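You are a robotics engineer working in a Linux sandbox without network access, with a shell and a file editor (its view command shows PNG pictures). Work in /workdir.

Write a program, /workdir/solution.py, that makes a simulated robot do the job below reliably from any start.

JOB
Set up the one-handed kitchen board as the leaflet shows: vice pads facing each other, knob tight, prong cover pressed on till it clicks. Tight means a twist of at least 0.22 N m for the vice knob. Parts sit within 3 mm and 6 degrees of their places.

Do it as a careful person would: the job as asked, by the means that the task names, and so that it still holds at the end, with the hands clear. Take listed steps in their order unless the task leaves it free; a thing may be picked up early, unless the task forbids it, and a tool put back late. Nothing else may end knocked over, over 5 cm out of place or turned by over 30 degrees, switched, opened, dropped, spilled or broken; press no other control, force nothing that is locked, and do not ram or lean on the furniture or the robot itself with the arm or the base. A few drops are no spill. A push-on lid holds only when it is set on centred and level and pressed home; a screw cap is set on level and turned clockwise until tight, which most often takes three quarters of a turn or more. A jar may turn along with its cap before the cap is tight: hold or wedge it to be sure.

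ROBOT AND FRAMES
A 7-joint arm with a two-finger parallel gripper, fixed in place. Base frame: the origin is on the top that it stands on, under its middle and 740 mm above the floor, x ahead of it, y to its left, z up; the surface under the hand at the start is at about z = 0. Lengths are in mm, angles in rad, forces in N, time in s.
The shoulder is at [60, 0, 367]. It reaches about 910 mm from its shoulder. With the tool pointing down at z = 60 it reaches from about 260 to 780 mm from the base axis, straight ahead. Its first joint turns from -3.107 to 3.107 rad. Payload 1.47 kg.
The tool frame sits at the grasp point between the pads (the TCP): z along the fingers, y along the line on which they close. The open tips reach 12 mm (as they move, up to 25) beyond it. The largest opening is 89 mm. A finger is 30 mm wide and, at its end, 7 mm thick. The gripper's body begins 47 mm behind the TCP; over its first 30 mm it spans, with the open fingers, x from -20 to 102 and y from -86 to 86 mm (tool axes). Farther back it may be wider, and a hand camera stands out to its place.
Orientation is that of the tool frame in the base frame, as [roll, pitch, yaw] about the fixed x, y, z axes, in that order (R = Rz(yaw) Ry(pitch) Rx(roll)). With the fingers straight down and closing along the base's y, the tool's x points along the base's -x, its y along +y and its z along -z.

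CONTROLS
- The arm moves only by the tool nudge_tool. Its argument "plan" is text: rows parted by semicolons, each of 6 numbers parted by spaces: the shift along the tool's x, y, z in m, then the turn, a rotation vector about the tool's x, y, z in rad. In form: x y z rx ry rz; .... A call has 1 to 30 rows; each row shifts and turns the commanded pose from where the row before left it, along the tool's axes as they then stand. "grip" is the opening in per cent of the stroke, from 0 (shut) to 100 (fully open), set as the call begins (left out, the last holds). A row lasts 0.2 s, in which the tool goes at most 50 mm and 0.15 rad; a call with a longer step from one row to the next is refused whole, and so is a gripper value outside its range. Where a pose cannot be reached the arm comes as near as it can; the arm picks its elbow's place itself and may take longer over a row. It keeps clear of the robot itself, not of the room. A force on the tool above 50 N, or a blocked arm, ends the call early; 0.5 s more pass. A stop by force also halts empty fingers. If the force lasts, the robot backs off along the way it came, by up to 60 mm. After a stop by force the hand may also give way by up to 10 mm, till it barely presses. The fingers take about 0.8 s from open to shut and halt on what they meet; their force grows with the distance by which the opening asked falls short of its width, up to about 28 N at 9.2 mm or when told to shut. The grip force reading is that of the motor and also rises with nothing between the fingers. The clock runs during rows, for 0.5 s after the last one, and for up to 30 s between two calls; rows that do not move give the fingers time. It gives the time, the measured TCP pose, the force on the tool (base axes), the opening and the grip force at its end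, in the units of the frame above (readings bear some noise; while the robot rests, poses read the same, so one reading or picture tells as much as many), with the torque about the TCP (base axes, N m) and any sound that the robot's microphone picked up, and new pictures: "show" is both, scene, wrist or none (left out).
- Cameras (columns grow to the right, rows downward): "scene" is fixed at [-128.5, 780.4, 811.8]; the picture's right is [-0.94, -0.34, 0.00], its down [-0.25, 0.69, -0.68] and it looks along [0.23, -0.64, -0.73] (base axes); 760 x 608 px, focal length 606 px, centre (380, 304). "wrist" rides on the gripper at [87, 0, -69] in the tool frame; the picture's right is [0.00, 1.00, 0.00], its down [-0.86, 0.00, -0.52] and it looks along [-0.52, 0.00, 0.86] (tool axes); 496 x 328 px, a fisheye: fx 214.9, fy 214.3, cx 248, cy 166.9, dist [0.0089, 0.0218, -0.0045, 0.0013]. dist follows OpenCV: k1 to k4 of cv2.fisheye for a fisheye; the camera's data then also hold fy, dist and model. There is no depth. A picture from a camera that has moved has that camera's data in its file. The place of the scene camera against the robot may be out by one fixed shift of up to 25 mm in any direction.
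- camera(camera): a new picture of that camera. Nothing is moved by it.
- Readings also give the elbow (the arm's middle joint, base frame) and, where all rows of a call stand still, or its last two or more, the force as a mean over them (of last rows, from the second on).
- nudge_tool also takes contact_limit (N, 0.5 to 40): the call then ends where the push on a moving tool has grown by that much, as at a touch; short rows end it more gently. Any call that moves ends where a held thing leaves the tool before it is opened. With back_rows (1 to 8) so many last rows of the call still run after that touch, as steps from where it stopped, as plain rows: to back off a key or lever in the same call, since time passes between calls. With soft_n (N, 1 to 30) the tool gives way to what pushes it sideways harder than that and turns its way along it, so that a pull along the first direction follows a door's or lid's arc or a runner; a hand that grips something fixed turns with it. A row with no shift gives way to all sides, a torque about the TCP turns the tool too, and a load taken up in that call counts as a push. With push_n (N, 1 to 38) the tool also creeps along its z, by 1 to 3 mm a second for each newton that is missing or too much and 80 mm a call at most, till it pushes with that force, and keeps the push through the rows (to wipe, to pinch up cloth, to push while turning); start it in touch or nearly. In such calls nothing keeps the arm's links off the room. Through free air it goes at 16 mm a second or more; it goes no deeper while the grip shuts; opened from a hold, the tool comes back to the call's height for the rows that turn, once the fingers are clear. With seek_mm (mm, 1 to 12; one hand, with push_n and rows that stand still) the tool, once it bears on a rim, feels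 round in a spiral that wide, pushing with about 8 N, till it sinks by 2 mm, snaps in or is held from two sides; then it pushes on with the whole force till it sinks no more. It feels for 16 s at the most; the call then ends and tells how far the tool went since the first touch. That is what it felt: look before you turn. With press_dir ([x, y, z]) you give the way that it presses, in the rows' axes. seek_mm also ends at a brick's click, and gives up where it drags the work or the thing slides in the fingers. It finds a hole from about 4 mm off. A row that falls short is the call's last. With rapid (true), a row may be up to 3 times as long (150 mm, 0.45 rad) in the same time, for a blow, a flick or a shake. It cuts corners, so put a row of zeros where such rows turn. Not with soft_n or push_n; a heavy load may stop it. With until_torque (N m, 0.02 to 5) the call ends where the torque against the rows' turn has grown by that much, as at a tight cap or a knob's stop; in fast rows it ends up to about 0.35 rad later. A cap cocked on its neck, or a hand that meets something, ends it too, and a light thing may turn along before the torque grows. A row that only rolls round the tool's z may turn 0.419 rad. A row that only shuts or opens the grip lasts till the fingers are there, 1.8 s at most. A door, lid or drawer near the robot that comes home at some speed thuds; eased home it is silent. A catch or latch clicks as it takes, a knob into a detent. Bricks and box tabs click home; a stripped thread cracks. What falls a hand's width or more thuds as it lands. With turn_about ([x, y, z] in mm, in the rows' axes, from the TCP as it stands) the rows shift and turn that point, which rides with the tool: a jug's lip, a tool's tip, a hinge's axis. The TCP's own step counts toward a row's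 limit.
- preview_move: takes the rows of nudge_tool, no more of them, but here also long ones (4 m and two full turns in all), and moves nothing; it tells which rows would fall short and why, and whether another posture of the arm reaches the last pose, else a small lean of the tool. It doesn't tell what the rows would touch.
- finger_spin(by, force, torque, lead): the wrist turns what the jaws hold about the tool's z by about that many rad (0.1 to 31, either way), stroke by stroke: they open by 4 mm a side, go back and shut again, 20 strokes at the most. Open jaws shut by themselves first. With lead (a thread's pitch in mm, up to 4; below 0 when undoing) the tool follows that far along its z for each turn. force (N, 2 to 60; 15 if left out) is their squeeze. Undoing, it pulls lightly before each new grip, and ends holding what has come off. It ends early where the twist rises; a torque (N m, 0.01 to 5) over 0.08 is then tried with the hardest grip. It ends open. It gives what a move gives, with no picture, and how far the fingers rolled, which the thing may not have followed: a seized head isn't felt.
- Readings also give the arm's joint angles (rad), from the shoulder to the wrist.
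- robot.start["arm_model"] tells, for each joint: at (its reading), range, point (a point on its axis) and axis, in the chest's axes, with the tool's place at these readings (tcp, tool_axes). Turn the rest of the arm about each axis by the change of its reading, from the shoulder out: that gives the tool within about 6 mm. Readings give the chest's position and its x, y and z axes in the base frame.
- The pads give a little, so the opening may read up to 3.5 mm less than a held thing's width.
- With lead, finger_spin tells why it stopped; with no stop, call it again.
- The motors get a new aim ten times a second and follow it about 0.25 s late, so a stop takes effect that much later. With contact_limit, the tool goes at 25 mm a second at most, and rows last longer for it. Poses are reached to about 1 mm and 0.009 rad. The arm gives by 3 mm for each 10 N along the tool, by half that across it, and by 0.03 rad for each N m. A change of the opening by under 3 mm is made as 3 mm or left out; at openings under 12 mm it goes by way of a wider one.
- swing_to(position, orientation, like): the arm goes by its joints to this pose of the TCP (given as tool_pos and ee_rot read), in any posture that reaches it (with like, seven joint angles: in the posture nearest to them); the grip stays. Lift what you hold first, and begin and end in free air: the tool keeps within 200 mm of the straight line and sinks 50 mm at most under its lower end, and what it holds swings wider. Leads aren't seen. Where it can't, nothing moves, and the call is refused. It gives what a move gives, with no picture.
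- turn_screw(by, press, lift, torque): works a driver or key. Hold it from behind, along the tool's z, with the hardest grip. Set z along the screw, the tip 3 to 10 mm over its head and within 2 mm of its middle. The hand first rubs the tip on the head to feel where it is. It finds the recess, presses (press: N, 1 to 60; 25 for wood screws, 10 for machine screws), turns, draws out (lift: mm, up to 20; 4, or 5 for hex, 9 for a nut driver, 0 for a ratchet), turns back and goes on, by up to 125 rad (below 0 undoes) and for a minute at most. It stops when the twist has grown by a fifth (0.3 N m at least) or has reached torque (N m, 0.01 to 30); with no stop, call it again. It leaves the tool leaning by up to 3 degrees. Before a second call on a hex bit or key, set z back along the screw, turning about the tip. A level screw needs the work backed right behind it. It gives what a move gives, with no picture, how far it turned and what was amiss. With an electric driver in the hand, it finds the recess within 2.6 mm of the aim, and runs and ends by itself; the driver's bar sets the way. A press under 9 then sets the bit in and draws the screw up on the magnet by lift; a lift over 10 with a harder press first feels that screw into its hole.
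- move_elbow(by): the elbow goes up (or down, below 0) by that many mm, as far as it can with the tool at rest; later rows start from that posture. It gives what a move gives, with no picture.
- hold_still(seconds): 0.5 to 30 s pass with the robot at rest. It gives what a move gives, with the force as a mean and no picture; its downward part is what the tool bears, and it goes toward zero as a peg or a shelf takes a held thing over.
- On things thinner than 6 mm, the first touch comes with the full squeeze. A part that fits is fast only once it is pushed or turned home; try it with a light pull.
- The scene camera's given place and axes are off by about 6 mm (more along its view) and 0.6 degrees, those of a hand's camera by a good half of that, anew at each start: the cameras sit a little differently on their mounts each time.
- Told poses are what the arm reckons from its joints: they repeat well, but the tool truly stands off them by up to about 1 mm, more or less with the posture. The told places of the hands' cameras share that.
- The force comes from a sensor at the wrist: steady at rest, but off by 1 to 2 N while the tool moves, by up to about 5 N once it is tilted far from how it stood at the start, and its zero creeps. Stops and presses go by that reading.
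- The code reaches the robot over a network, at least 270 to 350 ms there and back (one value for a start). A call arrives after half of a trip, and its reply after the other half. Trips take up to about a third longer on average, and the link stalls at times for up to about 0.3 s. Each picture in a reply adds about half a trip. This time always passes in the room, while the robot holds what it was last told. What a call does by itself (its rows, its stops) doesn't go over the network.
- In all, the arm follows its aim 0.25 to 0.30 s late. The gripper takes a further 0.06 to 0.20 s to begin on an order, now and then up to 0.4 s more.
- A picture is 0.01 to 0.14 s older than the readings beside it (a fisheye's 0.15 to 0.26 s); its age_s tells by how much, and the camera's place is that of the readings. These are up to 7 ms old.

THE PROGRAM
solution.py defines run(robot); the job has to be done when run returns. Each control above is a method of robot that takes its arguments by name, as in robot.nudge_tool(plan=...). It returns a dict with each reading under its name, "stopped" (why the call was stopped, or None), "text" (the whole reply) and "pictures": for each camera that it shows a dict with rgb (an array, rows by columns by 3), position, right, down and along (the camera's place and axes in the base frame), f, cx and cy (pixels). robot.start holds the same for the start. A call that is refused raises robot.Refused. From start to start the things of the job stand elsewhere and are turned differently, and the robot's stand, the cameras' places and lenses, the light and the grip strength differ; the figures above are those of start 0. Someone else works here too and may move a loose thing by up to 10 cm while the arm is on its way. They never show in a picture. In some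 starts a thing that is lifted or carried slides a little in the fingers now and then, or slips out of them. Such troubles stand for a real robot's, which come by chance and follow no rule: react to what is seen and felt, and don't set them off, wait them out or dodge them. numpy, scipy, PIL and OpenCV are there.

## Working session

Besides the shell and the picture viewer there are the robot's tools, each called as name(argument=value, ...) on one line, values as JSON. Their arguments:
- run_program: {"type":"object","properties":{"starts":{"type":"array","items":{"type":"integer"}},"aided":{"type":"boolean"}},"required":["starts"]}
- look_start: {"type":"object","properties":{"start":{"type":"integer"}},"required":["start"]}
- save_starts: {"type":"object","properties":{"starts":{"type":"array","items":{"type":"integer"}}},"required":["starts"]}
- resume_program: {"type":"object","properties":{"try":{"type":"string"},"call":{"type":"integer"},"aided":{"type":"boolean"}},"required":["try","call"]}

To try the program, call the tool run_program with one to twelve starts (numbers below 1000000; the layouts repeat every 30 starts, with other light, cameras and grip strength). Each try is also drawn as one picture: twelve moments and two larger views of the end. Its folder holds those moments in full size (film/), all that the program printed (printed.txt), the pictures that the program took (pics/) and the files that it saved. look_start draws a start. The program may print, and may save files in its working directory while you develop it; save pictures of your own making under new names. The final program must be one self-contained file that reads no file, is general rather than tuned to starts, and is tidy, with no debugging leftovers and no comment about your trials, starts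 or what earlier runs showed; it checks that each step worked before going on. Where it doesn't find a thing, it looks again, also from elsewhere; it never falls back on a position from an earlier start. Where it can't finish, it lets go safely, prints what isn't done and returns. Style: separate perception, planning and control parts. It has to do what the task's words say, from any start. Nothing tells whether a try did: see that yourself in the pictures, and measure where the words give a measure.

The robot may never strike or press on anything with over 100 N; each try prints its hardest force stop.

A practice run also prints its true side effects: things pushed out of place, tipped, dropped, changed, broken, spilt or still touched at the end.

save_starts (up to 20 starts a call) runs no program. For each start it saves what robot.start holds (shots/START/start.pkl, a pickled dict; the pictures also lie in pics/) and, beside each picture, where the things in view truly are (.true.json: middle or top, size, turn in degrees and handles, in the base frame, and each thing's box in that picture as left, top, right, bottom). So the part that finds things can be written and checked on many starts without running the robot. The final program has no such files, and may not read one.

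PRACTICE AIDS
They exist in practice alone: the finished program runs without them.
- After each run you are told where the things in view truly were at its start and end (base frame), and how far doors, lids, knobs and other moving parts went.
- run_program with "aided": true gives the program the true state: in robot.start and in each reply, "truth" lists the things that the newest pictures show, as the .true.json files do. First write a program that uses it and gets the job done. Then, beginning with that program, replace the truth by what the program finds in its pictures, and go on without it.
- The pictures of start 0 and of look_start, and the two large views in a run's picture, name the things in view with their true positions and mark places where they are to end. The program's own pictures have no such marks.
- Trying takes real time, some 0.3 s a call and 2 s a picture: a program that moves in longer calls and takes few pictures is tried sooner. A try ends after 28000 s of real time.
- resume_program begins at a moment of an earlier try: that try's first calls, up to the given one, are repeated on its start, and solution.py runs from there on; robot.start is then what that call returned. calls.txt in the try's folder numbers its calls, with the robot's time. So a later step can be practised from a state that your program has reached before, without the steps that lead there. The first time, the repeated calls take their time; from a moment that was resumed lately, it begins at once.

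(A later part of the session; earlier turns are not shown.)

```bash
cd /workdir; cat src/a_geometry.py src/b_robot.py src/c_models.py
```

```text
"""Set up the one-handed kitchen board as its leaflet shows.

Lengths are in mm and angles in rad; a pose is a 4 x 4 matrix in the base frame.
The file runs from geometry and models over perception and planning to control.
"""
import functools
import itertools
from collections import namedtuple

import cv2
import numpy as np
from scipy.spatial import ConvexHull
from scipy.spatial.transform import Rotation

# =============================================================================
# Geometry
# =============================================================================

PI = np.pi
EX, EY, UP = np.eye(3)


def unit(v):
    v = np.asarray(v, float)
    return v / np.maximum(np.linalg.norm(v, axis=-1, keepdims=True), 1e-12)


def rot(vector):
    """Rotation matrices for rotation vectors."""
    vector = np.asarray(vector, float)
    return Rotation.from_rotvec(vector.reshape(-1, 3)).as_matrix().reshape(vector.shape + (3,))


def rotvec(matrix):
    return Rotation.from_matrix(matrix.reshape(-1, 3, 3)).as_rotvec().reshape(matrix.shape[:-1])


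def about(axis, angle):
    """Rotation matrices about one axis, for any array of angles."""
    return rot(np.asarray(angle, float)[..., None] * axis)


def frame(position=(0, 0, 0), axes=np.eye(3)):
    position, axes = np.asarray(position, float), np.asarray(axes, float)
    pose = np.zeros(np.broadcast_shapes(position.shape[:-1], axes.shape[:-2]) + (4, 4))
    pose[..., :3, :3], pose[..., :3, 3], pose[..., 3, 3] = axes, position, 1
    return pose


def inverse(pose):
    axes = np.swapaxes(pose[..., :3, :3], -1, -2)
    return frame(-(axes @ pose[..., :3, 3:])[..., 0], axes)


def carry(pose, points):
    """Points (n, 3) given in the frames of poses (..., 4, 4), as (..., n, 3)."""
    return points @ np.swapaxes(pose[..., :3, :3], -1, -2) + pose[..., None, :3, 3]


def shifted(pose, by):
    return frame(pose[..., :3, 3] + by, pose[..., :3, :3])


def nudged(pose, step):
    """The pose shifted by step[:3] and turned on the spot by step[3:6], in outer axes."""
    step = np.asarray(step, float)
    return frame(pose[..., :3, 3] + step[..., :3], rot(step[..., 3:6]) @ pose[..., :3, :3])


def offset(pose, origin):
    """The step that nudges origin into pose."""
    turn = rotvec(pose[..., :3, :3] @ np.swapaxes(origin[..., :3, :3], -1, -2))
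    return np.concatenate([pose[..., :3, 3] - origin[..., :3, 3], turn], -1)


def swing_onto(a, b):
    """The smallest rotation that takes direction a to direction b."""
    axis = np.cross(a, b)
    if np.linalg.norm(axis) < 1e-9:
        axis = np.cross(a, EX if abs(a[0]) < 0.9 else EY)
    return rot(unit(axis) * np.arctan2(np.linalg.norm(np.cross(a, b)), np.dot(a, b)))


def spread(half, step):
    """Middles of the equal cells, no longer than step, that fill -half..half."""
    n = max(1, int(np.ceil(2 * half / step)))
    return (np.arange(n) + 0.5) * 2 * half / n - half


class Solid:
    """A box, or a cylinder about its own z, with a colour and a radius on its edges."""

    def __init__(self, pose, half, round_=False, colour=None, fillet=0.0):
        self.pose, self.half = pose, np.asarray(half, float)
        self.round, self.colour, self.fillet = round_, colour, fillet

    def moved(self, pose):
        return Solid(pose @ self.pose, self.half, self.round, self.colour, self.fillet)

    def grown(self, by):
        return Solid(self.pose, self.half + by, self.round, self.colour, self.fillet)

    def local(self, points):
        return (points - self.pose[:3, 3]) @ self.pose[:3, :3]

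    def distance(self, points):
        """Signed distance of points from the surface."""
        p = np.abs(self.local(points))
        if self.round:
            gaps = [np.hypot(p[..., 0], p[..., 1]) - self.half[0], p[..., 2] - self.half[2]]
        else:
            gaps = [p[..., k] - self.half[k] for k in range(3)]
        outside = np.sqrt(sum(np.maximum(g, 0) ** 2 for g in gaps))
        return outside + np.minimum(np.maximum.reduce(gaps), 0)

    def hit(self, origin, rays):
        """Distance along unit rays to the surface; infinite for a miss."""
        o, d = self.local(origin), rays @ self.pose[:3, :3]
        d = np.where(np.abs(d) < 1e-9, 1e-9, d)
        a, b = (-self.half - o) / d, (self.half - o) / d
        near, far = np.minimum(a, b).max(-1), np.maximum(a, b).min(-1)
        if self.round:
            flat = (d[..., :2] ** 2).sum(-1)
            middle = -(o[..., :2] * d[..., :2]).sum(-1) / flat
            chord = middle ** 2 - ((o[..., :2] ** 2).sum(-1) - self.half[0] ** 2) / flat
            root = np.sqrt(np.maximum(chord, 0))
            near = np.where(chord > 0, np.maximum(near, middle - root), np.inf)
            far = np.minimum(far, middle + root)
        return np.where((near < far) & (near > 0), near, np.inf)

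    def reach(self, directions):
        """How far the solid extends along unit directions."""
        d = np.abs(directions @ self.pose[:3, :3])
        if self.round:
            extent = np.hypot(d[..., 0], d[..., 1]) * self.half[0] + d[..., 2] * self.half[2]
        else:
            extent = d @ self.half
        return directions @ self.pose[:3, 3] + extent

    def ring(self, step):
        angle = spread(PI, min(step / self.half[0], PI / 3))
        return np.stack([np.cos(angle), np.sin(angle), 0 * angle], 1)

    def patches(self, step):
        """Middles, normals and areas of small patches that tile the surface."""
        h, faces = self.half, []
        for k, sign in itertools.product([2] if self.round else range(3), (-1, 1)):
            i, j, normal = (k + 1) % 3, (k + 2) % 3, sign * np.eye(3)[k]
            a, b = np.meshgrid(spread(h[i], step), spread(h[j], step))
            p = np.outer(a, np.eye(3)[i]) + np.outer(b, np.eye(3)[j]) + normal * h[k]
            area = 4 * h[i] * h[j] / len(p)
            if self.round:
                p = p[np.hypot(p[:, 0], p[:, 1]) < h[0]]
            faces.append((p, np.tile(normal, (len(p), 1)), np.full(len(p), area)))
        if self.round:
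            ring, levels = self.ring(step), spread(h[2], step)
            area = np.full(len(ring), 4 * PI * h[0] * h[2] / len(ring) / len(levels))
            faces += [(ring * h[0] + z * UP, ring, area) for z in levels]
        points, normals, areas = (np.concatenate(column) for column in zip(*faces))
        return carry(self.pose, points), normals @ self.pose[:3, :3].T, areas

    def edges(self, step, eye=None):
        """Points and tangents along the edges, with a cylinder's two outlines as eye sees them."""
        h, lines = self.half, []
        if self.round:
            ring = self.ring(step)
            lines += [(ring * h[0] + z * UP, np.cross(UP, ring)) for z in (-h[2], h[2])]
            x, y, _ = (0, 0, 0) if eye is None else self.local(eye)
            if np.hypot(x, y) > h[0]:
                z = spread(h[2], step)
                for side in (-1, 1):
                    radial = about(UP, np.arctan2(y, x) + side * np.arccos(h[0] / np.hypot(x, y)))[:, 0]
                    lines.append((radial * h[0] + np.outer(z, UP), np.tile(UP, (len(z), 1))))
        else:
            for k, a, b in itertools.product(range(3), (-1, 1), (-1, 1)):
                along, t = np.eye(3)[k], spread(h[k], step)
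                lines.append((np.roll([0, a, b], k) * h + np.outer(t, along), np.tile(along, (len(t), 1))))
        points, tangents = (np.concatenate(column) for column in zip(*lines))
        return carry(self.pose, points), tangents @ self.pose[:3, :3].T

    def cloud(self, step):
        """Points all over the surface, edges and corners included."""
        points = [self.patches(step)[0], self.edges(step)[0]]
        if not self.round:
            points.append(carry(self.pose, np.array(list(itertools.product((-1, 1), repeat=3))) * self.half))
        return np.concatenate(points)


def box(x, y, z, colour=None, fillet=0.0):
    """A box from its ranges along x, y and z."""
    ranges = np.array([x, y, z], float)
    return Solid(frame(ranges.mean(1)), np.ptp(ranges, axis=1) / 2, False, colour, fillet)


def cylinder(diameter, z, colour=None, at=(0, 0), fillet=0.0):
    half = (diameter / 2, diameter / 2, (z[1] - z[0]) / 2)
    return Solid(frame((*at, np.mean(z))), half, True, colour, fillet)


def placed(solids, pose):
    return [solid.moved(pose) for solid in solids]


def first_hit(solids, origin, rays):
    """Distance to the nearest solid along each ray, and that solid's index (-1 for none)."""
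    depth, index = np.full(rays.shape[:-1], 1e6), np.full(rays.shape[:-1], -1)
    for k, solid in enumerate(solids):
        line = solid.pose[:3, 3] - origin
        along = (rays * line).sum(-1)
        if ((line ** 2).sum(-1) - np.maximum(along, 0) ** 2 < solid.half @ solid.half).any():
            hit = solid.hit(origin, rays)
            depth, index = np.minimum(depth, hit), np.where(hit < depth, k, index)
    return depth, index


def clearance(solids, points, limit=60.0):
    """Distance of each point from the nearest solid, up to a limit."""
    flat = points.reshape(-1, 3)
    nearest, columns = np.full(len(flat), float(limit)), flat.T.copy()
    least, most = columns.min(1, initial=np.inf), columns.max(1, initial=-np.inf)
    for solid in solids:
        extent = np.abs(solid.pose[:3, :3]) @ solid.half + limit
        low, high = solid.pose[:3, 3] - extent, solid.pose[:3, 3] + extent
        if (high > least).all() and (low < most).all():
            near = np.nonzero(((columns > low[:, None]) & (columns < high[:, None])).all(0))[0]
            nearest[near] = np.minimum(nearest[near], solid.distance(flat[near]))
    return nearest.reshape(points.shape[:-1])


# =============================================================================
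# Model of the robot
# =============================================================================

SHOULDER = np.array([60.0, 0.0, 367.0])
UPPER_ARM = np.array([52.5, 0.0, 293.0])
FOREARM = np.array([-77.5, 0.0, 342.5])
WRIST_OFFSET, HAND_LENGTH = 76.0, 247.0
JOINT_LOW = np.array([-3.054, -2.025, -3.054, -0.052, -3.054, -1.658, -3.054])
JOINT_HIGH = np.array([3.054, 2.059, 3.054, 3.159, 3.054, 3.107, 3.054])
TOOL_FLIP = np.diag([-1.0, -1.0, 1.0])
FULL_OPENING = 88.7
PAD_HALF_WIDTH, PAD_LENGTH = 15.0, 38.0
CAMERA_IN_TOOL = np.array([87.0, 0.0, -69.0])
POINTING_DOWN = np.diag([1.0, -1.0, -1.0])

PLATE = box((-140, 140), (-140, 210), (70, 100))
COLUMN = cylinder(126, (100, 425), at=(60, 0))
POLE = cylinder(70, (100, 1500), at=(-100, 170))
STAND = [PLATE, COLUMN, POLE, cylinder(240, (0, 70)), cylinder(110, (100, 112), at=(-100, 170))]


def tip_depth(opening):
    """How far the finger tips reach beyond the TCP."""
    return np.sqrt(55.0 ** 2 - (opening / 2 - 9) ** 2) - 30.0


def finger_solids(opening):
    tip, y = tip_depth(opening), opening / 2
    heights, thickness = (0, 20, 36, 46, 52, 57, 75), (7.5, 12, 17, 23, 33, 44)
    return [box((-PAD_HALF_WIDTH, PAD_HALF_WIDTH), (side * y, side * (y + thick)), (tip - high, tip - low))
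            for side in (-1, 1) for low, high, thick in zip(heights, heights[1:], thickness)]


def hand_solids(opening):
    """The gripper with its fingers and its camera, in the tool frame."""
    knuckles = max(53.0, opening / 2 + 42)
    return finger_solids(opening) + [
        box((-20, 20), (-knuckles, knuckles), (-90, -47)),
        box((-38, 38), (-60, 60), (-160, -80)),
        box((-65, -38), (-30, 30), (-180, -105)),
        Solid(frame((93, 0, -79), about(EY, -0.544)), (14, 14, 14)),
        box((38, 108), (-12, 12), (-175, -95)),
        cylinder(96, (-HAND_LENGTH, -160))]


@functools.cache
def hand_cloud(opening):
    """Points on the hand's surface, closer together on the fingers."""
    solids = hand_solids(opening)
    points = np.concatenate([s.cloud(np.clip(6 - 0.12 * s.pose[2, 3], 6, 30)) for s in solids])
    return points[clearance(solids, points, 1) > -0.1]


def link_frames(q):
    """Elbow, wrist and tool frames for joint angles (..., 7)."""
    q = np.asarray(q, float)
    upper = about(UP, q[..., 0]) @ about(EY, q[..., 1]) @ about(UP, q[..., 2])
    elbow = frame(SHOULDER + upper @ UPPER_ARM, upper @ about(EY, q[..., 3]))
    wrist = elbow @ frame(FOREARM, about(UP, q[..., 4]) @ about(EY, q[..., 5]))
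    return elbow, wrist, wrist @ frame((-WRIST_OFFSET, 0, HAND_LENGTH), about(UP, q[..., 6]) @ TOOL_FLIP)


def tool_pose(q):
    return link_frames(q)[2]


def solve_arm(tool, last):
    """Joint angles (n, 2 m, 7) for tool poses (n, 4, 4) and angles (n, m) of the last joint.

    Each angle of the last joint leaves two places for the elbow. NaN marks no solution.
    """
    last = np.concatenate([last, last], 1)
    branch = np.repeat([1.0, -1.0], last.shape[1] // 2)
    wrist = (tool[:, :3, :3] @ TOOL_FLIP)[:, None] @ about(UP, -last)
    span = tool[:, None, :3, 3] - HAND_LENGTH * wrist[..., 2] + WRIST_OFFSET * wrist[..., 0] - SHOULDER
    a, b = np.linalg.norm(UPPER_ARM), np.linalg.norm(FOREARM)
    bend = ((span ** 2).sum(-1) - a * a - b * b) / (2 * a * b)
    q4 = np.arccos(np.clip(bend, -1, 1)) + np.arctan2(*UPPER_ARM[::2]) - np.arctan2(*FOREARM[::2])
    inner = UPPER_ARM + about(EY, q4) @ FOREARM
    lead = np.arctan2(inner[..., 0], inner[..., 2])
    line, hinge = unit(span), wrist[..., 1]
    along = (line * hinge).sum(-1)
    across = unit(hinge - along[..., None] * line)
    c = -along / np.tan(q4 - lead) / np.sqrt(np.maximum(1 - along ** 2, 1e-9))
    s = branch * np.sqrt(np.maximum(1 - c * c, 0))
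    ahead = c[..., None] * across + s[..., None] * np.cross(line, across)
    y = np.cross(line, ahead)
    z = np.cos(lead)[..., None] * line - np.sin(lead)[..., None] * ahead
    x = np.cross(y, z)
    sign = np.where(x[..., 2] < 0, 1.0, -1.0)
    rest = np.swapaxes(np.stack([x, y, z], -1) @ about(EY, q4), -1, -2) @ wrist
    q = np.stack([np.arctan2(sign * z[..., 1], sign * z[..., 0]), sign * np.arccos(np.clip(z[..., 2], -1, 1)),
                  np.arctan2(sign * y[..., 2], -sign * x[..., 2]), q4,
                  np.arctan2(-rest[..., 0, 1], rest[..., 1, 1]),
                  np.arctan2(-rest[..., 2, 0], rest[..., 2, 2]), last], -1)
    q[(np.abs(bend) > 1) | (np.abs(c) > 1)] = np.nan
    return q


# =============================================================================
# Models of the board, its parts and their surroundings
# =============================================================================

def sphere_directions(n):
    z, angle = spread(1.0, 2.0 / n), np.arange(n) * PI * (3 - np.sqrt(5))
    return np.stack([np.sqrt(1 - z * z) * np.cos(angle), np.sqrt(1 - z * z) * np.sin(angle), z], 1)


class Shape:
    """Solids together with the patches of their surface that show from each direction."""

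    DIRECTIONS = sphere_directions(300)

    def __init__(self, solids, step):
        self.solids = solids
        parts = [s.patches(step * (0.6 if s.colour == 'steel' else 1)) for s in solids]
        points, normals, areas = (np.concatenate(column) for column in zip(*parts))
        colours = np.concatenate([[s.colour] * len(p[0]) for s, p in zip(solids, parts)])
        facing = np.maximum(self.DIRECTIONS @ normals.T, 0)
        rays = np.broadcast_to(self.DIRECTIONS[:, None], facing.shape + (3,))
        lifted, opaque = points + 0.05 * normals, [s for s in solids if s.colour != 'air']
        shown = areas * facing * (first_hit(opaque, lifted, rays)[1] < 0) * (clearance(opaque, lifted) > 0)
        keep = shown.any(0) & (colours != 'air')
        self.points, self.colours, self.shown = points[keep], colours[keep], shown[:, keep]
        self.centre = np.average(points, 0, areas * (colours != 'air'))
        self.radius = np.linalg.norm(points - self.centre, axis=1).max()
        self.cloud = np.concatenate([s.cloud(max(step, 10)) for s in solids])

    def reach(self, directions):
        return np.max([s.reach(directions) for s in self.solids], 0)


class Kind(Shape):
    """A kind of part. Its z points up once it is fitted, and z = 0 is the face it then rests on.

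    rests: directions that point up when it lies still, the likeliest first.
    turns: how many turns about its z look alike.
    grips: the solid that the fingers may take, and the axis along which they close on it.
    """

    def __init__(self, name, solids, step, rests, turns, grips):
        super().__init__(solids, step)
        self.name, self.colour, self.grips = name, solids[0].colour, grips
        self.rests = [unit(up) for up in rests]
        self.round = turns > 2
        self.alike = frame(axes=about(UP, np.arange(turns) * 2 * PI / turns))
        self.depth = self.reach(-UP)

    def resting(self, up, places, headings):
        """Poses in which it lies with its middle over the places (n, 3), which are on its support."""
        axes = about(UP, headings) @ swing_onto(up, UP)
        return frame(places + self.reach(-up) * UP - (axes @ self.centre) * (1, 1, 0), axes)

    def middle(self, pose):
        return pose[..., :3, :3] @ self.centre + pose[..., :3, 3]


def pins(spacing):
    return [cylinder(7, (-13, 0), 'steel', (side * spacing / 2, 0)) for side in (-1, 1)]


def guard(name, length, spacing, grips):
    body = box((-length / 2, length / 2), (-6, 6), (0, 20), 'red', 1.5)
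    return Kind(name, [body] + pins(spacing), 5, [UP, EY, -UP, EX], 2, grips)


LONG_GUARD = guard('long bread guard', 120, 84, [(0, 1), (0, 2)])
SHORT_GUARD = guard('short bread guard', 80, 52, [(0, 1), (0, 0), (0, 2)])
HOLDER = Kind('prong holder', [cylinder(40, (0, 27), 'green', fillet=1), cylinder(26, (27, 45), 'air')],
              5, [UP, EX, -UP], 24, [(0, 1)])
COVER = Kind('prong cover', [cylinder(47.6, (0, 36.7), 'yellow', fillet=0.7)], 6, [UP, EX, -UP], 24, [(0, 1)])
FIXED_JAW = Kind('fixed vice jaw', [box((-38, 38), (-8, 8), (0, 34), 'orange', 1.5),
                                    box((-35, 35), (8, 11), (3, 32), 'black')] + pins(52),
                 5, [EY, -EY, UP, -UP, EX, -EX], 1, [(0, 0), (0, 2)])
SLIDING_JAW = Kind('sliding vice jaw', [box((-50.3, 33.7), (-17, 17), (0, 12), 'orange', 0.5),
                                        box((33.7, 47.5), (-38, 38), (0, 34), 'orange', 1.5),
                                        box((47.5, 50.5), (-35, 35), (3, 32), 'black'),
                                        box((-39, 19), (-4.5, 4.5), (-0.02, 12.02), 'hole')],
                   6, [UP, -EX, (0.26, 0, -1), (0.25, 1, 0), (0.25, -1, 0)], 1, [(0, 1), (1, 1), (0, 2)])
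KNOB = Kind('vice knob', [cylinder(35.3, (13, 26.9), 'black'), cylinder(23.6, (0, 13), 'black'),
                          cylinder(35.3, (26.9, 27), 'sheen')], 4, [UP, -UP, (1, 0, -0.5)], 24, [(0, 1)])
PEG = Kind('jar peg', [cylinder(22, (0, 36), 'blue'), cylinder(16, (36, 40), 'blue'), cylinder(9, (-14, 0), 'steel')],
           4, [UP, EX, -UP], 24, [(0, 1)])
LARGE_BLOCK, SMALL_BLOCK = (Kind('parts block', [box((-75, 75), (-half, half), (0, 20), 'wood')], 14, [UP], 2, [])
                            for half in (70, 25))
KIT = {LARGE_BLOCK: 1, SMALL_BLOCK: 1, LONG_GUARD: 1, SHORT_GUARD: 1, HOLDER: 1, COVER: 1, FIXED_JAW: 1,
       SLIDING_JAW: 1, PEG: 3, KNOB: 1}

# The board's frame lies in the middle of its top; x runs from the guards to the vice, y towards the vice side.
BOARD_TOP, BOARD_LENGTH, BOARD_WIDTH = 28.0, 340.0, 220.0
PEG_HOLES = [(47, -86.8), (47, -7.2), (116, -47)]
PIN_HOLES = [(-127, -94), (-43, -94), (-155, -71), (-155, -19), (150, 86), (150, 34)]
POCKET, STUD, STUD_HEIGHT = (-95, 55), (20, 60), 23.0
BOARD_SLAB = box((-170, 170), (-110, 110), (-18, 0), 'white')
BOARD_MARKS = ([BOARD_SLAB] + [cylinder(7.8, (0, 0.02), 'hole', at) for at in PIN_HOLES]
               + [cylinder(9.8, (0, 0.02), 'hole', at) for at in PEG_HOLES] + [cylinder(41, (0, 0.02), 'hole', POCKET)])
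BOARD_BODY = [box((-170, 170), (-110, 110), (-BOARD_TOP, 0)), cylinder(8, (0, STUD_HEIGHT), at=STUD),
              cylinder(8, (0, 11), at=(46.5, 60))]


def bordered(half_x, half_y, width, step):
    """A white sheet with a dark band round it."""
    x, y, z = half_x + width, half_y + width, (-0.1, 0)
    bands = [((-x, x), (half_y, y)), ((-x, x), (-y, -half_y)), ((half_x, x), (-half_y, half_y)),
             ((-x, -half_x), (-half_y, half_y))]
    return Shape([box((-half_x, half_x), (-half_y, half_y), z, 'white')] + [box(*b, z, 'dim') for b in bands], step)


BOARD_OUTLINE = bordered(170, 110, 36, 20)

# The leaflet's frame lies in the middle of its lower edge, with y pointing away from the reader.
LEAFLET_SLOPE = frame(axes=about(EX, PI / 2 - 0.47))
LEAFLET_SHEET = placed([box((-210, 210), (0, 297), (-2, 0), 'white')], LEAFLET_SLOPE)
LEAFLET_BODY = placed([box((-210, 210), (0, 297), (-60, 0))], LEAFLET_SLOPE) + [box((-210, 210), (90, 200), (0, 175))]
LEAFLET_OUTLINE = Shape(placed([box((-210, 210), (0, 30), (-0.1, 0), 'white')]
                               + [box(side * np.array(x), (30, 150), (-0.1, 0), colour) for side in (-1, 1)
                                  for x, colour in (((180, 210), 'white'), ((210, 240), 'dim'))], LEAFLET_SLOPE)
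                        + [box((-210, 210), (-25, 0), (0, 0.1), 'dim')], 12)

# In the board's frame: the part of the table on which the kit lies, and the wall behind it.
WORK_AREA = box((-590, 590), (-340, 360), (-100, 100))
WALL = box((-3000, 3000), (375, 600), (-100, 2000))


# The leaflet's steps. seat: the part's pose on the board; entry: how far above it the part first meets anything;
# push: the force that takes it home; lean: how far the hand may lean meanwhile; needs: what has to be there first.
Step = namedtuple('Step', 'kind seat entry push lean needs', defaults=(12, 1.1, None))
STEPS = [Step(SHORT_GUARD, frame((-155, -45, 0), about(UP, PI / 2)), 13),
         Step(LONG_GUARD, frame((-85, -94, 0)), 13),
         Step(HOLDER, frame((*POCKET, -12)), 12),
         Step(COVER, frame((*POCKET, 1)), 33, push=23, lean=0.3, needs=HOLDER),
         Step(FIXED_JAW, frame((150, 60, 0), about(UP, PI / 2)), 13),
         Step(SLIDING_JAW, frame((43.5, 60, 0)), STUD_HEIGHT),
         Step(KNOB, frame((*STUD, 12)), STUD_HEIGHT - 12, push=5, lean=0.1, needs=SLIDING_JAW)]
STEPS += [Step(PEG, frame((*hole, 0)), 14) for hole in PEG_HOLES]
THREAD_PITCH, TIGHT = 1.25, 0.22
```

```bash
cd /workdir; cat src/d_vision.py
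```

```text
# =============================================================================
# Perception: pictures, and fitting models to them
# =============================================================================

# Middle and half width of the hue in degrees, and the least saturation.
HUES = {'red': (-2, 14, 0.33), 'orange': (23, 10, 0.57), 'yellow': (45, 9, 0.53), 'green': (130, 40, 0.2),
        'blue': (218, 22, 0.42), 'wood': (33, 9, 0.27)}
# Weights on red, green and blue that give nothing for grey and most for the colour.
CHROMA = {'red': (1, -0.8, -0.2), 'orange': (1, -0.5, -0.5), 'yellow': (0.5, 0.5, -1), 'green': (-0.6, 1, -0.4),
          'blue': (-0.8, -0.2, 1), 'wood': (0.7, 0.3, -1)}
# Greys from dark to light; None is whatever lies behind.
GREYS = ['black', 'hole', 'sheen', None, 'white']


def ramp(value, middle, width):
    return np.clip((value - middle) / width, -1, 1)


def sample(image, pixels):
    """Image values at pixel positions (..., 2); nothing outside the image."""
    flat = pixels.reshape(-1, 2).astype(np.float32)
    padded = np.zeros((-(-max(len(flat), 1) // 1024) * 1024, 2), np.float32)
    padded[:len(flat)] = flat
    values = cv2.remap(image, padded.reshape(-1, 1024, 2), None, cv2.INTER_LINEAR)
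    return values.reshape(-1, *image.shape[2:])[:len(flat)].reshape(pixels.shape[:-1] + image.shape[2:])


class Calibration:
    """What the hand camera differs by from its told data."""

    def __init__(self):
        self.nominal, self.mount = None, np.eye(4)
        self.gains = np.ones(3, np.float32)
        self.glare = 0.0


class View:
    """One picture of the hand camera."""

    def __init__(self, picture, tool, opening, calibration):
        self.data, self.calibration = picture, calibration
        axes = Rotation.from_matrix(np.stack([picture[k] for k in ('right', 'down', 'along')], 1)).as_matrix()
        if calibration.nominal is None:
            calibration.nominal = inverse(tool) @ frame(picture['position'], axes)
        # The camera's axes are told more finely than the tool's; the arm is steered by the tool's position.
        self.tool = frame(tool[:3, 3], axes @ calibration.nominal[:3, :3].T)
        self.hand = placed(hand_solids(opening) + [box((-20, 25), (-70, 70), (-80, -44))], self.tool)
        self.angles, self.load = np.linspace(0, 1.5, 300), []
        self.develop()

    def develop(self):
        self.rgb = self.data['rgb'].astype(np.float32) / 255 * self.calibration.gains
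        self.hue, self.saturation, self.value = cv2.split(cv2.cvtColor(self.rgb, cv2.COLOR_RGB2HSV))
        self.grey, self.chroma = self.rgb.mean(2), self.value * self.saturation
        self.tints = {}

    @property
    def pose(self):
        return self.tool @ self.calibration.nominal @ self.calibration.mount

    @property
    def eye(self):
        return self.pose[:3, 3]

    def bend(self, angle):
        k, square = self.data['dist'], angle * angle
        return angle * (1 + square * (k[0] + square * (k[1] + square * (k[2] + square * k[3]))))

    def project(self, points):
        pose, d = self.pose, self.data
        p = (points - pose[:3, 3]) @ pose[:3, :3]
        radius = np.maximum(np.hypot(p[..., 0], p[..., 1]), 1e-9)
        scale = self.bend(np.minimum(np.arctan2(radius, p[..., 2]), 1.5)) / radius
        return p[..., :2] * scale[..., None] * (d['f'], d['fy']) + (d['cx'], d['cy'])

    def rays(self, pixels):
        d = self.data
        p = (pixels - (d['cx'], d['cy'])) / (d['f'], d['fy'])
        angle = np.interp(np.linalg.norm(p, axis=-1), self.bend(self.angles), self.angles)[..., None]
        return np.concatenate([unit(p) * np.sin(angle), np.cos(angle)], -1) @ self.pose[:3, :3].T

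    def inside(self, pixels, margin=2):
        size = np.array(self.grey.shape[::-1])
        radius = np.linalg.norm(pixels - (self.data['cx'], self.data['cy']), axis=-1)
        return ((pixels > margin) & (pixels < size - 1 - margin)).all(-1) & (radius < size[0] / 2 - 4 - margin)

    def sees(self, points, occluders=(), slack=1.5):
        """Which points are in the picture with nothing in front of them."""
        lines = points - self.eye
        solids = [s.grown(slack) for s in self.hand + STAND + list(occluders)]
        free = first_hit(solids, self.eye, unit(lines))[0] > np.linalg.norm(lines, axis=-1) - 3 * slack - 1
        return free & self.inside(self.project(points))

    def onto_level(self, pixels, height):
        rays = self.rays(pixels)
        return self.eye + rays * ((height - self.eye[2]) / np.minimum(rays[..., 2], -1e-3))[..., None]

    def scale(self, point):
        """Pixels for each mm at a point."""
        return self.data['f'] / np.linalg.norm(point - self.eye, axis=-1)

    def tint(self, colour):
        """For each pixel, from -1 to 1: how much it speaks for this hue. Deep shade says little."""
        if colour not in self.tints:
            middle, width, least = HUES[colour]
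            tests = [ramp(-np.abs((self.hue - middle + 180) % 360 - 180), -width, 3),
                     ramp(self.saturation, least, 0.08), ramp(self.chroma, 0.05, 0.02)]
            if colour == 'wood':
                tests += [ramp(-self.saturation, -0.62, 0.06), ramp(self.chroma, 0.1, 0.03)]
            self.tints[colour] = np.maximum(np.minimum.reduce(tests), -np.clip((self.value - 0.1) / 0.12, 0.05, 1))
        return self.tints[colour]

    def evidence(self, colour, region):
        """The same for any colour of a model; greys are judged against the plain ground in a region."""
        if colour in HUES:
            return self.tint(colour)
        if colour in ('white', 'dim'):
            light = self.rgb.min(2)
            white = ramp(light / np.percentile(light, 95), 0.62, 0.12)
            return white if colour == 'white' else -white
        if colour == 'hole':
            return np.full_like(self.grey, 0.5)
        plain = ramp(-self.chroma, -0.1, 0.03)
        ground = np.median(np.r_[self.value[region & (plain > 0)], 0.4])
        contrast = np.log((self.value + 0.03) / (ground + 0.03))
        if colour == 'steel':
            contrast = np.abs(contrast) if ground > 0.65 else contrast
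            return np.minimum(np.clip(contrast / 0.15 - 0.7, -0.7, 1.5), plain + 0.5)
        return np.minimum(np.clip(-contrast / 0.3 - (0.4 if colour == 'sheen' else 0.9), -1, 0.7), plain)


class Matcher:
    """Scores poses of a shape by the colours that the views show where it would be."""

    def __init__(self, shape, views, around, occluders, span=None):
        self.shape, self.sights = shape, []
        span = shape.radius + 45 if span is None else span
        for view in views:
            rows, columns = np.mgrid[0:view.grey.shape[0]:2, 0:view.grey.shape[1]:2]
            pixels = np.stack([columns, rows], -1) + 0.5
            reach = span * view.scale(around) * 1.4 + 3
            near = view.inside(pixels) & (np.linalg.norm(pixels - view.project(around), axis=-1) < reach)
            if not near.any():
                continue
            known = np.zeros(near.shape, np.float32)
            known[near] = view.sees(view.onto_level(pixels[near], around[2]), occluders)
            known = cv2.resize(known, view.grey.shape[::-1], interpolation=cv2.INTER_NEAREST)
            maps = [(shape.colours == c, (view.evidence(c, known > 0) * known).astype(np.float32))
                    for c in np.unique(shape.colours)]
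            self.sights.append((view, known, maps))

    def project(self, poses):
        points = carry(poses, self.shape.points)
        middles = carry(poses, self.shape.centre[None])[:, 0]
        for view, known, maps in self.sights:
            towards = ((view.eye - middles)[:, None] @ poses[:, :3, :3])[:, 0]
            areas = self.shape.shown[(towards @ Shape.DIRECTIONS.T).argmax(1)] * view.scale(middles)[:, None] ** 2
            yield view.project(points), areas, known, maps

    def scores(self, poses):
        """Pixels that agree with each pose, less those that do not."""
        total = np.zeros(len(poses))
        for pixels, areas, _, maps in self.project(poses):
            for patches, evidence in maps:
                total += (sample(evidence, pixels[:, patches]) * areas[:, patches]).sum(1)
        return total

    def agreement(self, pose):
        """The share, from -1 to 1, of the pixels in sight that agree with the pose, and their number."""
        seen = sum((sample(known, pixels) * areas).sum() for pixels, areas, known, _ in self.project(pose[None]))
        return self.scores(pose[None])[0] / max(seen, 1.0), seen

    def search(self, poses, scatter, rounds=5, keep=8, brood=10):
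        """For each group of poses (g, n, 4, 4), the best pose and its score after random steps of a shrinking size."""
        rng, groups = np.random.default_rng(1), np.arange(len(poses))
        centre, back = frame(self.shape.centre), frame(-self.shape.centre)
        scores = self.scores(poses.reshape(-1, 4, 4)).reshape(len(poses), -1)
        for k in range(rounds):
            best = groups[:, None], np.argsort(-scores, 1)[:, :keep]
            parents = np.repeat(poses[best], brood, 1)
            young = nudged(parents @ centre, rng.normal(size=parents.shape[:2] + (6,)) * scatter * 0.65 ** k) @ back
            poses = np.concatenate([poses[best], young], 1)
            scores = np.concatenate([scores[best], self.scores(young.reshape(-1, 4, 4)).reshape(len(poses), -1)], 1)
        return poses[groups, scores.argmax(1)], scores.max(1)


def edge_channel(colour, other):
    """Weights on red, green and blue that fall across the border from one colour to the other."""
    if colour in CHROMA and other != colour:
        return CHROMA[colour]
    if colour == 'hole' and other in CHROMA:
        return -np.array(CHROMA[other])
    if colour in GREYS and other in GREYS and colour != other:
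        return np.full(3, np.sign(GREYS.index(colour) - GREYS.index(other)) / 3)
    return np.zeros(3)


class Edges:
    """Points on the outlines of placed solids, and how far from them one view shows the outlines."""

    def __init__(self, solids, view, occluders, reach):
        solids = [s for s in solids if s.colour != 'air']
        step = 3.0 / view.scale(solids[0].pose[:3, 3])
        lines = [s.edges(step * (3 if s.half.max() > 100 else 1), view.eye) for s in solids]
        points, tangents = (np.concatenate(column) for column in zip(*lines))
        owner = np.repeat(np.arange(len(solids)), [len(line[0]) for line in lines])
        rays = unit(points - view.eye)
        distance = np.linalg.norm(points - view.eye, axis=1)
        outward = unit(np.cross(rays, tangents))
        middles = np.array([s.pose[:3, 3] for s in solids])
        outward *= np.where(((points - middles[owner]) * outward).sum(1) < 0, -1, 1)[:, None]
        inner_depth, inner = first_hit(solids, view.eye, unit(points - 0.15 * outward - view.eye))
        outer = first_hit(solids, view.eye, unit(points + 0.3 * outward - view.eye))[1]
        colours = [s.colour for s in solids] + [None]
        channels = np.array([[edge_channel(a, b) for b in colours] for a in colours], float)[inner, outer]
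        clear = view.sees(points, occluders, 0.3) & view.sees(points + outward / view.scale(points)[:, None], occluders, 0.3)
        keep = clear & (inner == owner) & channels.any(1) & (inner_depth > distance - 4)
        for k, solid in enumerate(solids):
            local = np.abs(outward[owner == k] @ solid.pose[:3, :3])
            corner = np.hypot(local[:, 0], local[:, 1]) + local[:, 2] if solid.round else local.sum(1)
            points[owner == k] -= (solid.fillet * (corner - 1))[:, None] * outward[owner == k]
        self.points, outward, tangents = points[keep], outward[keep], tangents[keep]
        self.colours = np.array(colours, object)[owner[keep]]
        pixels = view.project(self.points)
        slopes = np.stack([view.project(self.points + 0.1 * axis) - pixels for axis in np.eye(3)], -1) / 0.1
        normals = unit((slopes @ tangents[..., None])[..., 0] @ np.array([[0, 1.0], [-1, 0]]))
        normals *= np.sign(((slopes @ outward[..., None])[..., 0] * normals).sum(1))[:, None]
        self.gradients = (normals[:, None] @ slopes)[:, 0]
        self.measure(view, pixels, normals, channels[keep], reach)

    def measure(self, view, pixels, normals, channels, reach):
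        ticks = np.arange(-reach - 1.5, reach + 1.6, 0.5)
        profiles = sum(sample(view.rgb, pixels[:, None] + ticks[:, None] * normals[:, None]
                              + side * normals[:, None, ::-1] * (1, -1)) for side in (-0.7, 0, 0.7)) / 3
        profiles = (profiles * channels[:, None]).sum(-1)
        fall = profiles[:, :-4] + profiles[:, 1:-3] - profiles[:, 3:-1] - profiles[:, 4:]
        ticks, rows = ticks[2:-2], np.arange(len(fall))
        peak = (fall[:, 1:-1] * np.exp(-0.5 * (ticks[1:-1] / (reach + 1)) ** 2)).argmax(1) + 1
        left, top, right = fall[rows, peak - 1], fall[rows, peak], fall[rows, peak + 1]
        self.misses = ticks[peak] + np.clip(0.25 * (left - right) / np.minimum(left - 2 * top + right, -1e-6), -0.5, 0.5)
        self.misses -= view.calibration.glare * ((self.colours == 'white') * 1.0 - (self.colours == 'hole'))
        self.weights = np.clip((top - 0.025) / 0.06, 0, 1) * (np.abs(self.misses) < reach + 0.25)

    def slopes(self, origin):
        """How the outlines move in the picture with a shift, and with a turn about the origin."""
        return np.hstack([self.gradients, np.cross(self.points - origin, self.gradients)])

    @property
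    def close(self):
        return self.weights * (np.abs(self.misses) < 1.0)


def robust_step(slopes, misses, weights, prior, sigma, scale):
    """Least squares step that gives little heed to stray misses and is drawn towards the prior."""
    step = np.zeros(len(prior))
    for k in range(6):
        w = weights / (1 + ((misses - slopes @ step) / (scale * (3 if k == 0 else 1))) ** 2)
        information = (slopes.T * w) @ slopes + np.diag(1 / sigma ** 2)
        step = np.linalg.solve(information, (slopes.T * w) @ misses + prior / sigma ** 2)
    return step


def fit_edges(solids, prior, sigma, views, occluders=(), reaches=(5, 3, 2, 1.5), axes=np.eye(3)):
    """The pose near the prior at which the solids' outlines lie on those in the views.

    sigma is the prior's spread along and about the given axes. Also gives the share of outline that fits.
    """
    pose, basis = prior, np.kron(np.eye(2), axes)
    for reach in reaches:
        edges = [Edges(placed(solids, pose), view, occluders, reach) for view in views]
        slopes = np.concatenate([e.slopes(pose[:3, 3]) for e in edges]) @ basis
        # Blur makes all outlines seem a little wider or narrower; a seventh unknown takes that up.
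        step = robust_step(np.column_stack([slopes, np.ones(len(slopes))]), np.concatenate([e.misses for e in edges]),
                           np.concatenate([e.weights for e in edges]), np.r_[offset(prior, pose) @ basis, 0],
                           np.r_[sigma, 0.2], 0.25 + 0.15 * reach)
        pose = nudged(pose, basis @ step[:6])
    return pose, sum(e.close.sum() for e in edges) / max(len(slopes), 25)


def fit_part(kind, pose, tight, loose, views, occluders, axes=np.eye(3)):
    """Fit a part within the tight spread, or within the loose one where that fits clearly better."""
    centred, prior = placed(kind.solids, frame(-kind.centre)), pose @ frame(kind.centre)
    pose, quality = fit_edges(centred, prior, tight, views, occluders, axes=axes)
    if loose is not None:
        free, free_quality = fit_edges(centred, prior, loose, views, occluders, (8, 5, 3, 2, 1.5), axes=axes)
        if free_quality > quality + 0.08:
            pose, quality = free, free_quality
    return pose @ frame(-kind.centre), quality


def calibrate(board, views, occluders):
    """Correct the camera's mount from views of the board all round; gives the board's pose."""
    calibration = views[0].calibration
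    sigma = np.array([20, 20, 1.0, 0.003, 0.003, 0.1, 4, 4, 4, 0.01, 0.01, 0.01, 0.3])
    level = frame((*board[:2, 3], BOARD_TOP), board[:3, :3])
    for reach in (8, 6, 4, 2, 1.5, 1.5):
        edges = [Edges(placed(BOARD_MARKS, board), view, occluders, reach) for view in views]
        slopes = np.concatenate([np.column_stack([
            e.slopes(board[:3, 3]), -e.slopes(view.eye) @ np.kron(np.eye(2), view.pose[:3, :3]),
            (e.colours == 'white') * 1.0 - (e.colours == 'hole')]) for e, view in zip(edges, views)])
        prior = np.r_[offset(level, board), offset(np.eye(4), calibration.mount), -calibration.glare]
        step = robust_step(slopes, np.concatenate([e.misses for e in edges]), np.concatenate([e.weights for e in edges]),
                           prior, sigma, 0.25 + 0.15 * reach)
        board = nudged(board, step[:6])
        calibration.mount = calibration.mount @ frame(step[6:9], rot(step[9:12]))
        calibration.glare += step[12]
    return board, sum(e.close.sum() for e in edges) / max(len(slopes), 25)
```

```bash
cd /workdir; cat src/e_world.py
```

```text
# =============================================================================
# Perception: what lies where
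# =============================================================================

# How far a pose may be off along and about x, y and z: on the table, in the hand's axes, and on the board.
FLAT = np.array([20, 20, 0.3, 0.002, 0.002, 0.3])
LOOSE = np.array([20, 20, 4, 0.1, 0.1, 0.3])
HELD = np.array([0.15, 0.3, 0.15, 0.003, 0.004, 0.003])
SLIPPED = np.array([3, 0.3, 5, 0.003, 0.15, 0.003])
SEATED = np.array([2, 2, 3, 0.03, 0.03, 0.03])


class Thing:
    """A part or a block. Once it is fitted, seat is its pose on the board."""

    def __init__(self, kind, pose, quality=0.0, agreement=0.0, pixels=0.0):
        self.kind, self.pose, self.seat = kind, pose, None
        self.quality, self.agreement, self.pixels = quality, agreement, pixels

    @property
    def solids(self):
        return placed(self.kind.solids, self.pose)

    @property
    def middle(self):
        return self.kind.middle(self.pose)

    @property
    def belief(self):
        return self.quality + self.agreement if self.pixels > 40 else 0.0

    @property
    def lowest(self):
        return self.pose[2, 3] - self.kind.reach(-self.pose[2, :3])


def nearest_views(views, point, count, occluders=()):
    """The views that show a point best."""
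    around = point + np.array([(0, 0, 0), (15, 0, 0), (-15, 0, 0), (0, 15, 0), (0, -15, 0)])
    merit = np.array([view.sees(around, occluders).mean() * view.scale(point) for view in views])
    return [views[k] for k in np.argsort(-merit)[:count] if merit[k] > 0]


def gather(places, radius):
    """Means of the groups of places that lie close together, the largest group first."""
    places, groups = np.array(places).reshape(-1, 3), []
    while len(places):
        near = np.linalg.norm(places[:, None] - places, axis=-1) < radius
        group = near[near.sum(1).argmax()]
        groups.append(places[group].mean(0))
        places = places[~group]
    return groups


class World:
    """The board, the leaflet and the loose things as they were last seen."""

    def __init__(self):
        self.calibration = Calibration()
        self.board = self.leaflet = self.last_lost = None
        self.things = []

    def of_kind(self, kind):
        return [thing for thing in self.things if thing.kind is kind]

    def loose(self, kind):
        return [thing for thing in self.of_kind(kind) if thing.seat is None]

    def missing(self):
        return [kind for kind, count in KIT.items() if len(self.of_kind(kind)) < count]

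    def backdrop(self):
        leaflet = [] if self.leaflet is None else placed(LEAFLET_BODY, self.leaflet)
        return leaflet + [WALL.moved(self.board)]

    def solids(self, without=(), slab=True):
        """Everything that stands in the hand's way."""
        things = [s for thing in self.things if thing not in without for s in thing.solids]
        return things + placed(BOARD_BODY[not slab:], self.board) + self.backdrop()

    def occluders(self, without=()):
        things = [s for thing in self.things if thing not in without for s in thing.solids if s.colour != 'air']
        return things + self.backdrop()

    def support(self, places):
        """The height of the table, board or block under places."""
        height = np.zeros(places.shape[:-1])
        blocks = [thing.solids[0] for thing in self.things if not thing.kind.grips]
        for solid in blocks + [BOARD_BODY[0].moved(self.board)]:
            over = solid.distance(places * (1, 1, 0) + solid.pose[2, 3] * UP) < 0
            height = np.where(over, solid.reach(UP), height)
        return height

    def in_work_area(self, places):
        return WORK_AREA.moved(self.board).distance(places) < 0

    def set_board(self, pose):
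        self.board = pose
        for thing in self.things:
            if thing.seat is not None:
                thing.pose = pose @ thing.seat

    # ---- board and leaflet

    def find_board(self, views):
        """Search the views for a white rectangle of the board's size with the board's holes."""
        rng = np.random.default_rng(2)
        centre = np.array([250, 0, BOARD_TOP])
        matcher = Matcher(BOARD_OUTLINE, views, centre, [], span=2000)
        n = 2500
        radius, bearing = rng.uniform(130, 650, n), rng.uniform(-2.2, 1.7, n)
        poses = frame(np.stack([60 + radius * np.cos(bearing), radius * np.sin(bearing), np.full(n, BOARD_TOP)], 1),
                      about(UP, rng.uniform(0, PI, n)))
        scores, best = matcher.scores(poses), (0.0, None)
        for _ in range(4):
            top = poses[scores.argmax()]
            group = np.linalg.norm(poses[:, :3, 3] - top[:3, 3], axis=1) < 110
            pose = matcher.search(poses[None, group], np.array([25, 25, 0, 0, 0, 0.2]), rounds=7)[0][0]
            scores[group] = -np.inf
            near = nearest_views(views, pose[:3, 3], 5)
            for turned in pose @ frame(axes=about(UP, [0, PI])) if near else ():
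                fitted, quality = fit_edges(BOARD_MARKS, turned, FLAT, near, reaches=(8, 5, 3, 2))
                best = max(best, (quality, fitted), key=lambda entry: entry[0])
            if best[0] > 0.7:
                break
        if best[0] > 0.5:
            self.set_board(best[1])
        return best[0] > 0.5

    def balance_colours(self, views):
        """Set the camera's colour gains so that the board is white."""
        spots = carry(self.board, np.array([(x, y, 0.0) for x in (-120, -50, 0, 90) for y in (-30, 10, 95)]))
        colours = np.concatenate([sample(v.rgb, v.project(spots[v.sees(spots)])) for v in views])
        white = np.median(colours / colours.mean(1, keepdims=True), 0)
        self.calibration.gains = (self.calibration.gains / white).astype(np.float32)
        for view in views:
            view.develop()

    def track_board(self, views, held=()):
        """Fit the board anew to close views; False where it is not found near its last place."""
        occluders = [s for s in self.occluders() + list(held) if s.colour != 'air']
        for reaches in ((4, 2, 1.5), (14, 10, 6, 3, 2, 1.5)):
            pose, quality = fit_edges(BOARD_MARKS, self.board, (5, 5, 0.3, 0.001, 0.001, 0.02), views, occluders, reaches)
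            edges = [Edges(placed(BOARD_MARKS, pose), view, occluders, 2) for view in views]
            holes = np.concatenate([e.close[e.colours == 'hole'] for e in edges])
            log('board', round(quality, 2), len(holes), round(holes.sum() / max(len(holes), 1), 2), offset(pose, self.board))  #D
            if quality > 0.7 and holes.sum() >= 0.5 * len(holes):
                self.set_board(pose)
                return True
        return False

    def find_leaflet(self, views):
        """Search behind the board for the leaflet's lower edge and sides."""
        rng = np.random.default_rng(3)
        guess = self.board @ frame((0, 150, -BOARD_TOP)) if self.leaflet is None else self.leaflet
        views = nearest_views(views, guess[:3, 3], 6)
        matcher = Matcher(LEAFLET_OUTLINE, views, guess[:3, 3], [BOARD_SLAB.moved(self.board)], span=450)
        steps = rng.uniform(-1, 1, (400, 3)) * (130, 60, 0.2)
        poses = guess @ frame(steps * (1, 1, 0), about(UP, steps[:, 2]))
        pose = matcher.search(poses[None], np.array([15, 15, 0, 0, 0, 0.04]), rounds=6)[0][0]
        found = matcher.agreement(pose)[0] > 0.3
        if found or self.leaflet is None:
            self.leaflet = pose if found else guess
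        return found

    # ---- loose things

    def colour_spots(self, colour, views):
        """Places in the work area at which the views show blobs of a colour that no known thing explains."""
        known = [s.grown(4) for s in self.occluders() if s.colour in (colour, None)]
        largest = max(kind.radius for kind in KIT if kind.colour == colour)
        places = []
        for view in views:
            _, _, stats, centroids = cv2.connectedComponentsWithStats((view.tint(colour) > 0).astype(np.uint8))
            pixels, areas = centroids[1:], stats[1:, cv2.CC_STAT_AREA]
            spots = view.onto_level(pixels, 20.0)
            spots = view.onto_level(pixels, 20.0 + self.support(spots))
            areas = areas / view.scale(spots) ** 2
            places += list(spots[(areas > largest ** 2 / 25) & (areas < 4 * largest ** 2) & self.in_work_area(spots)
                                 & view.sees(spots, known, 0.5)])
        return gather(places, 0.6 * largest)

    def dark_spots(self, views, count=3):
        """The places that look most like a dark round thing."""
        x, y = np.meshgrid(spread(WORK_AREA.half[0], 4), spread(WORK_AREA.half[1], 4))
        places = carry(self.board @ WORK_AREA.pose, np.stack([x.ravel(), y.ravel(), 0 * x.ravel()], 1))
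        places[:, 2] = self.support(places) + 22
        known = self.occluders()
        places = places[clearance(known + STAND + placed(BOARD_MARKS[-1:], shifted(self.board, 22 * UP)), places, 20) > 12]
        ring = about(UP, np.arange(12) * PI / 6)[:, :, 0]
        total, weight = np.zeros(len(places)), np.full(len(places), 0.1)
        for view in views:
            seen = np.nonzero(view.inside(view.project(places), 8) & (view.scale(places) > 0.27))[0]
            seen = seen[view.sees(places[seen], known, 6)]
            grey = np.log(view.value + 0.03)
            shades = [sample(grey, view.project(places[seen, None] + r * ring)) for r in (12, 15, 18, 26)]
            contrast = np.sort(np.minimum(shades[3] - np.minimum.reduce(shades[:3]), 0.4), 1)[:, 1:6].mean(1)
            dark = sample(view.value, view.project(places[seen])) < 0.5 * np.percentile(view.value, 97)
            total[seen] += np.where(dark, contrast, -0.2) * view.scale(places[seen]) ** 2
            weight[seen] += view.scale(places[seen]) ** 2
        merit, spots = total / weight, []
        while len(spots) < count and merit.max() > 0.02:
            spots.append(places[merit.argmax()])
            merit[np.linalg.norm(places - spots[-1], axis=1) < 35] = 0
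        return spots

    def judge(self, kind, pose, tight, loose, views, without=()):
        """A thing fitted to the views from a pose, with the measures of how well it explains them."""
        occluders = self.occluders(without) + [BOARD_SLAB.moved(self.board)]
        pose, quality = fit_part(kind, pose, tight, loose, views, occluders)
        return Thing(kind, pose, quality, *Matcher(kind, views, kind.middle(pose), occluders).agreement(pose))

    def identify(self, kinds, place, views, hint=None):
        """The thing, of one of the kinds and lying in any way, that best explains the views at a place."""
        occluders = self.occluders() + [BOARD_SLAB.moved(self.board)]
        views = nearest_views(views, place, 4, occluders)
        if not views:
            return Thing(kinds[0], frame(place))
        cross = np.array([(0, 0, 0), (1, 0, 0), (-1, 0, 0), (0, 1, 0), (0, -1, 0)])
        guesses = []
        for kind in kinds:
            size = 0.3 * max(kind.radius, 30)
            for height in np.unique(self.support(place + 12 * cross).round()) if kind.grips else [0.0]:
                matcher = Matcher(kind, views, np.r_[place[:2], height + 18], occluders)
                for rank, up in enumerate(kind.rests):
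                    turning = not (kind.round and abs(up[2]) > 0.99)
                    headings = (np.arange(24) * PI / 12).reshape(4, 6, 1) if turning else np.zeros((1, 1, 1))
                    poses = kind.resting(up, np.r_[place[:2], height] + size * cross, headings)
                    scatter = np.array([0.7 * size, 0.7 * size, 0, 0, 0, 0.15 * turning])
                    found = matcher.search(poses.reshape(len(headings), -1, 4, 4), scatter, rounds=4, keep=2)
                    guesses += [(score * 0.98 ** rank, rank, matcher, pose, scatter) for pose, score in zip(*found)]
        things = [] if hint is None else [self.judge(hint.kind, hint.pose, FLAT, LOOSE, views)]
        for thing in things:
            thing.quality -= 0.1
        for _, rank, matcher, pose, scatter in sorted(guesses, key=lambda guess: -guess[0])[:6]:
            kind, body = matcher.shape, matcher.shape.solids[0].pose
            pose = matcher.search(pose[None, None], scatter * 0.35, keep=2)[0][0]
            pose, quality = fit_part(kind, pose, FLAT, None if kind.round else LOOSE, views, occluders)
            twin = nudged(pose @ body, np.r_[0, 0, 0, PI * UP]) @ inverse(body)
            pose = max([pose, twin], key=lambda candidate: matcher.agreement(candidate)[0])
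            things.append(Thing(kind, pose, quality - 0.03 * rank, *matcher.agreement(pose)))
        log('  ', *['%s up%s q%.2f a%.2f p%d |' % (t.kind.name[:7], t.pose[2, :3].round(1), t.quality, t.agreement, t.pixels) for t in things], level=1)  #D
        most = max(1.0, *(thing.agreement * thing.pixels for thing in things))
        return max(things, key=lambda thing: thing.quality + thing.agreement * thing.pixels / most)

    def admit(self, thing):
        """Take in a newly seen thing. Where the kit has no more of its kind, one of them has been moved here."""
        others = [s for other in self.things for s in other.solids if s.colour != 'air']
        if thing.belief < 0.85 or (clearance(others, carry(thing.pose, thing.kind.points), 2) < 0).mean() > 0.15:
            return
        if thing.kind not in self.missing():
            if thing.belief < 1.45 or thing.pixels < 500 or not self.loose(thing.kind):
                return
            self.things.remove(min(self.loose(thing.kind), key=lambda t: np.linalg.norm(t.middle - thing.middle)))
        self.things.append(thing)
        log('admit', thing.kind.name, thing.middle.round(1), thing.pose[2, :3].round(2), 'q%.2f a%.2f p%d' % (thing.quality, thing.agreement, thing.pixels))  #D

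    def detect(self, views):
        """Add the things that the views show and that no known thing explains."""
        for colour in dict.fromkeys(kind.colour for kind in KIT):
            kinds = [kind for kind in self.missing() if kind.colour == colour]
            if colour == 'black':
                spots = self.dark_spots(views) if kinds else []
            else:
                spots = self.colour_spots(colour, views)[:6 if kinds else 1]
            kinds = kinds or [kind for kind in KIT if kind.colour == colour and self.loose(kind)]
            found = [self.identify(kinds, spot, views) for spot in spots if kinds]
            for thing in sorted(found, key=lambda thing: -thing.belief):
                self.admit(thing)

    def review(self, views, doubted=None):
        """Refit the loose things that close views show, forget those that are gone, and add new ones.

        A doubted thing is identified from scratch.
        """
        for thing in [thing for thing in self.things if thing.seat is None and thing is not doubted]:
            points, occluders = carry(thing.pose, thing.kind.points[::5]), self.occluders([thing])
            seen = [v for v in views if v.scale(thing.middle) > 0.6 and v.sees(points, occluders).mean() > 0.7]
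            if seen:
                fresh = self.judge(thing.kind, thing.pose, FLAT, None, seen, [thing])
                if fresh.belief < 0.6:
                    log('forget', thing.kind.name, thing.middle.round(), 'q%.2f a%.2f p%d' % (fresh.quality, fresh.agreement, fresh.pixels))  #D
                    self.things.remove(thing)
                elif fresh.belief > 1.3 and len(seen) > 1:
                    thing.pose = fresh.pose
        if doubted is not None:
            self.things.remove(doubted)
            self.admit(self.identify([doubted.kind], doubted.middle, views, doubted))
        self.detect(views)

    def fit_held(self, kind, in_hand, view):
        """The pose of a part in the hand as a view shows it, and the share of its outline that fits."""
        axes, start = view.tool[:3, :3], view.tool @ in_hand
        pose, quality = fit_part(kind, start, HELD, SLIPPED, [view], [], axes)
        if quality < 0.6:
            slides = np.random.default_rng(4).normal(size=(400, 3)) * (5, 8, 0.35)
            pinch = frame(12 * UP)
            moves = pinch @ frame(slides[:, [0, 1, 1]] * (1, 0, 1), about(EY, slides[:, 2])) @ inverse(pinch)
            poses = view.tool @ moves @ in_hand
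            scores = Matcher(kind, [view], kind.middle(start), [], 300).scores(poses)
            for guess in poses[np.argsort(-scores)[:4]]:
                other, other_quality = fit_part(kind, guess, SLIPPED, None, [view], [], axes)
                if other_quality > quality + 0.1:
                    pose, quality = other, other_quality
        return inverse(view.tool) @ pose, quality

    def misfit(self, thing, step, views):
        """The part as the views show it near a step's seat, and its shift and turn from there in the seat's axes."""
        seat = self.board @ step.seat
        start = min(seat @ thing.kind.alike, key=lambda pose: np.linalg.norm(offset(pose, thing.pose)[3:]))
        seen = self.judge(thing.kind, start, SEATED, LOOSE * (1, 1, 3, 1, 1, 1), views, [thing])
        miss = offset(seen.pose, start) @ np.kron(np.eye(2), seat[:3, :3])
        miss[:3] = (seen.middle - thing.kind.middle(start)) @ seat[:3, :3]
        return seen, miss * (1, 1, 1, 1, 1, not thing.kind.round)
```

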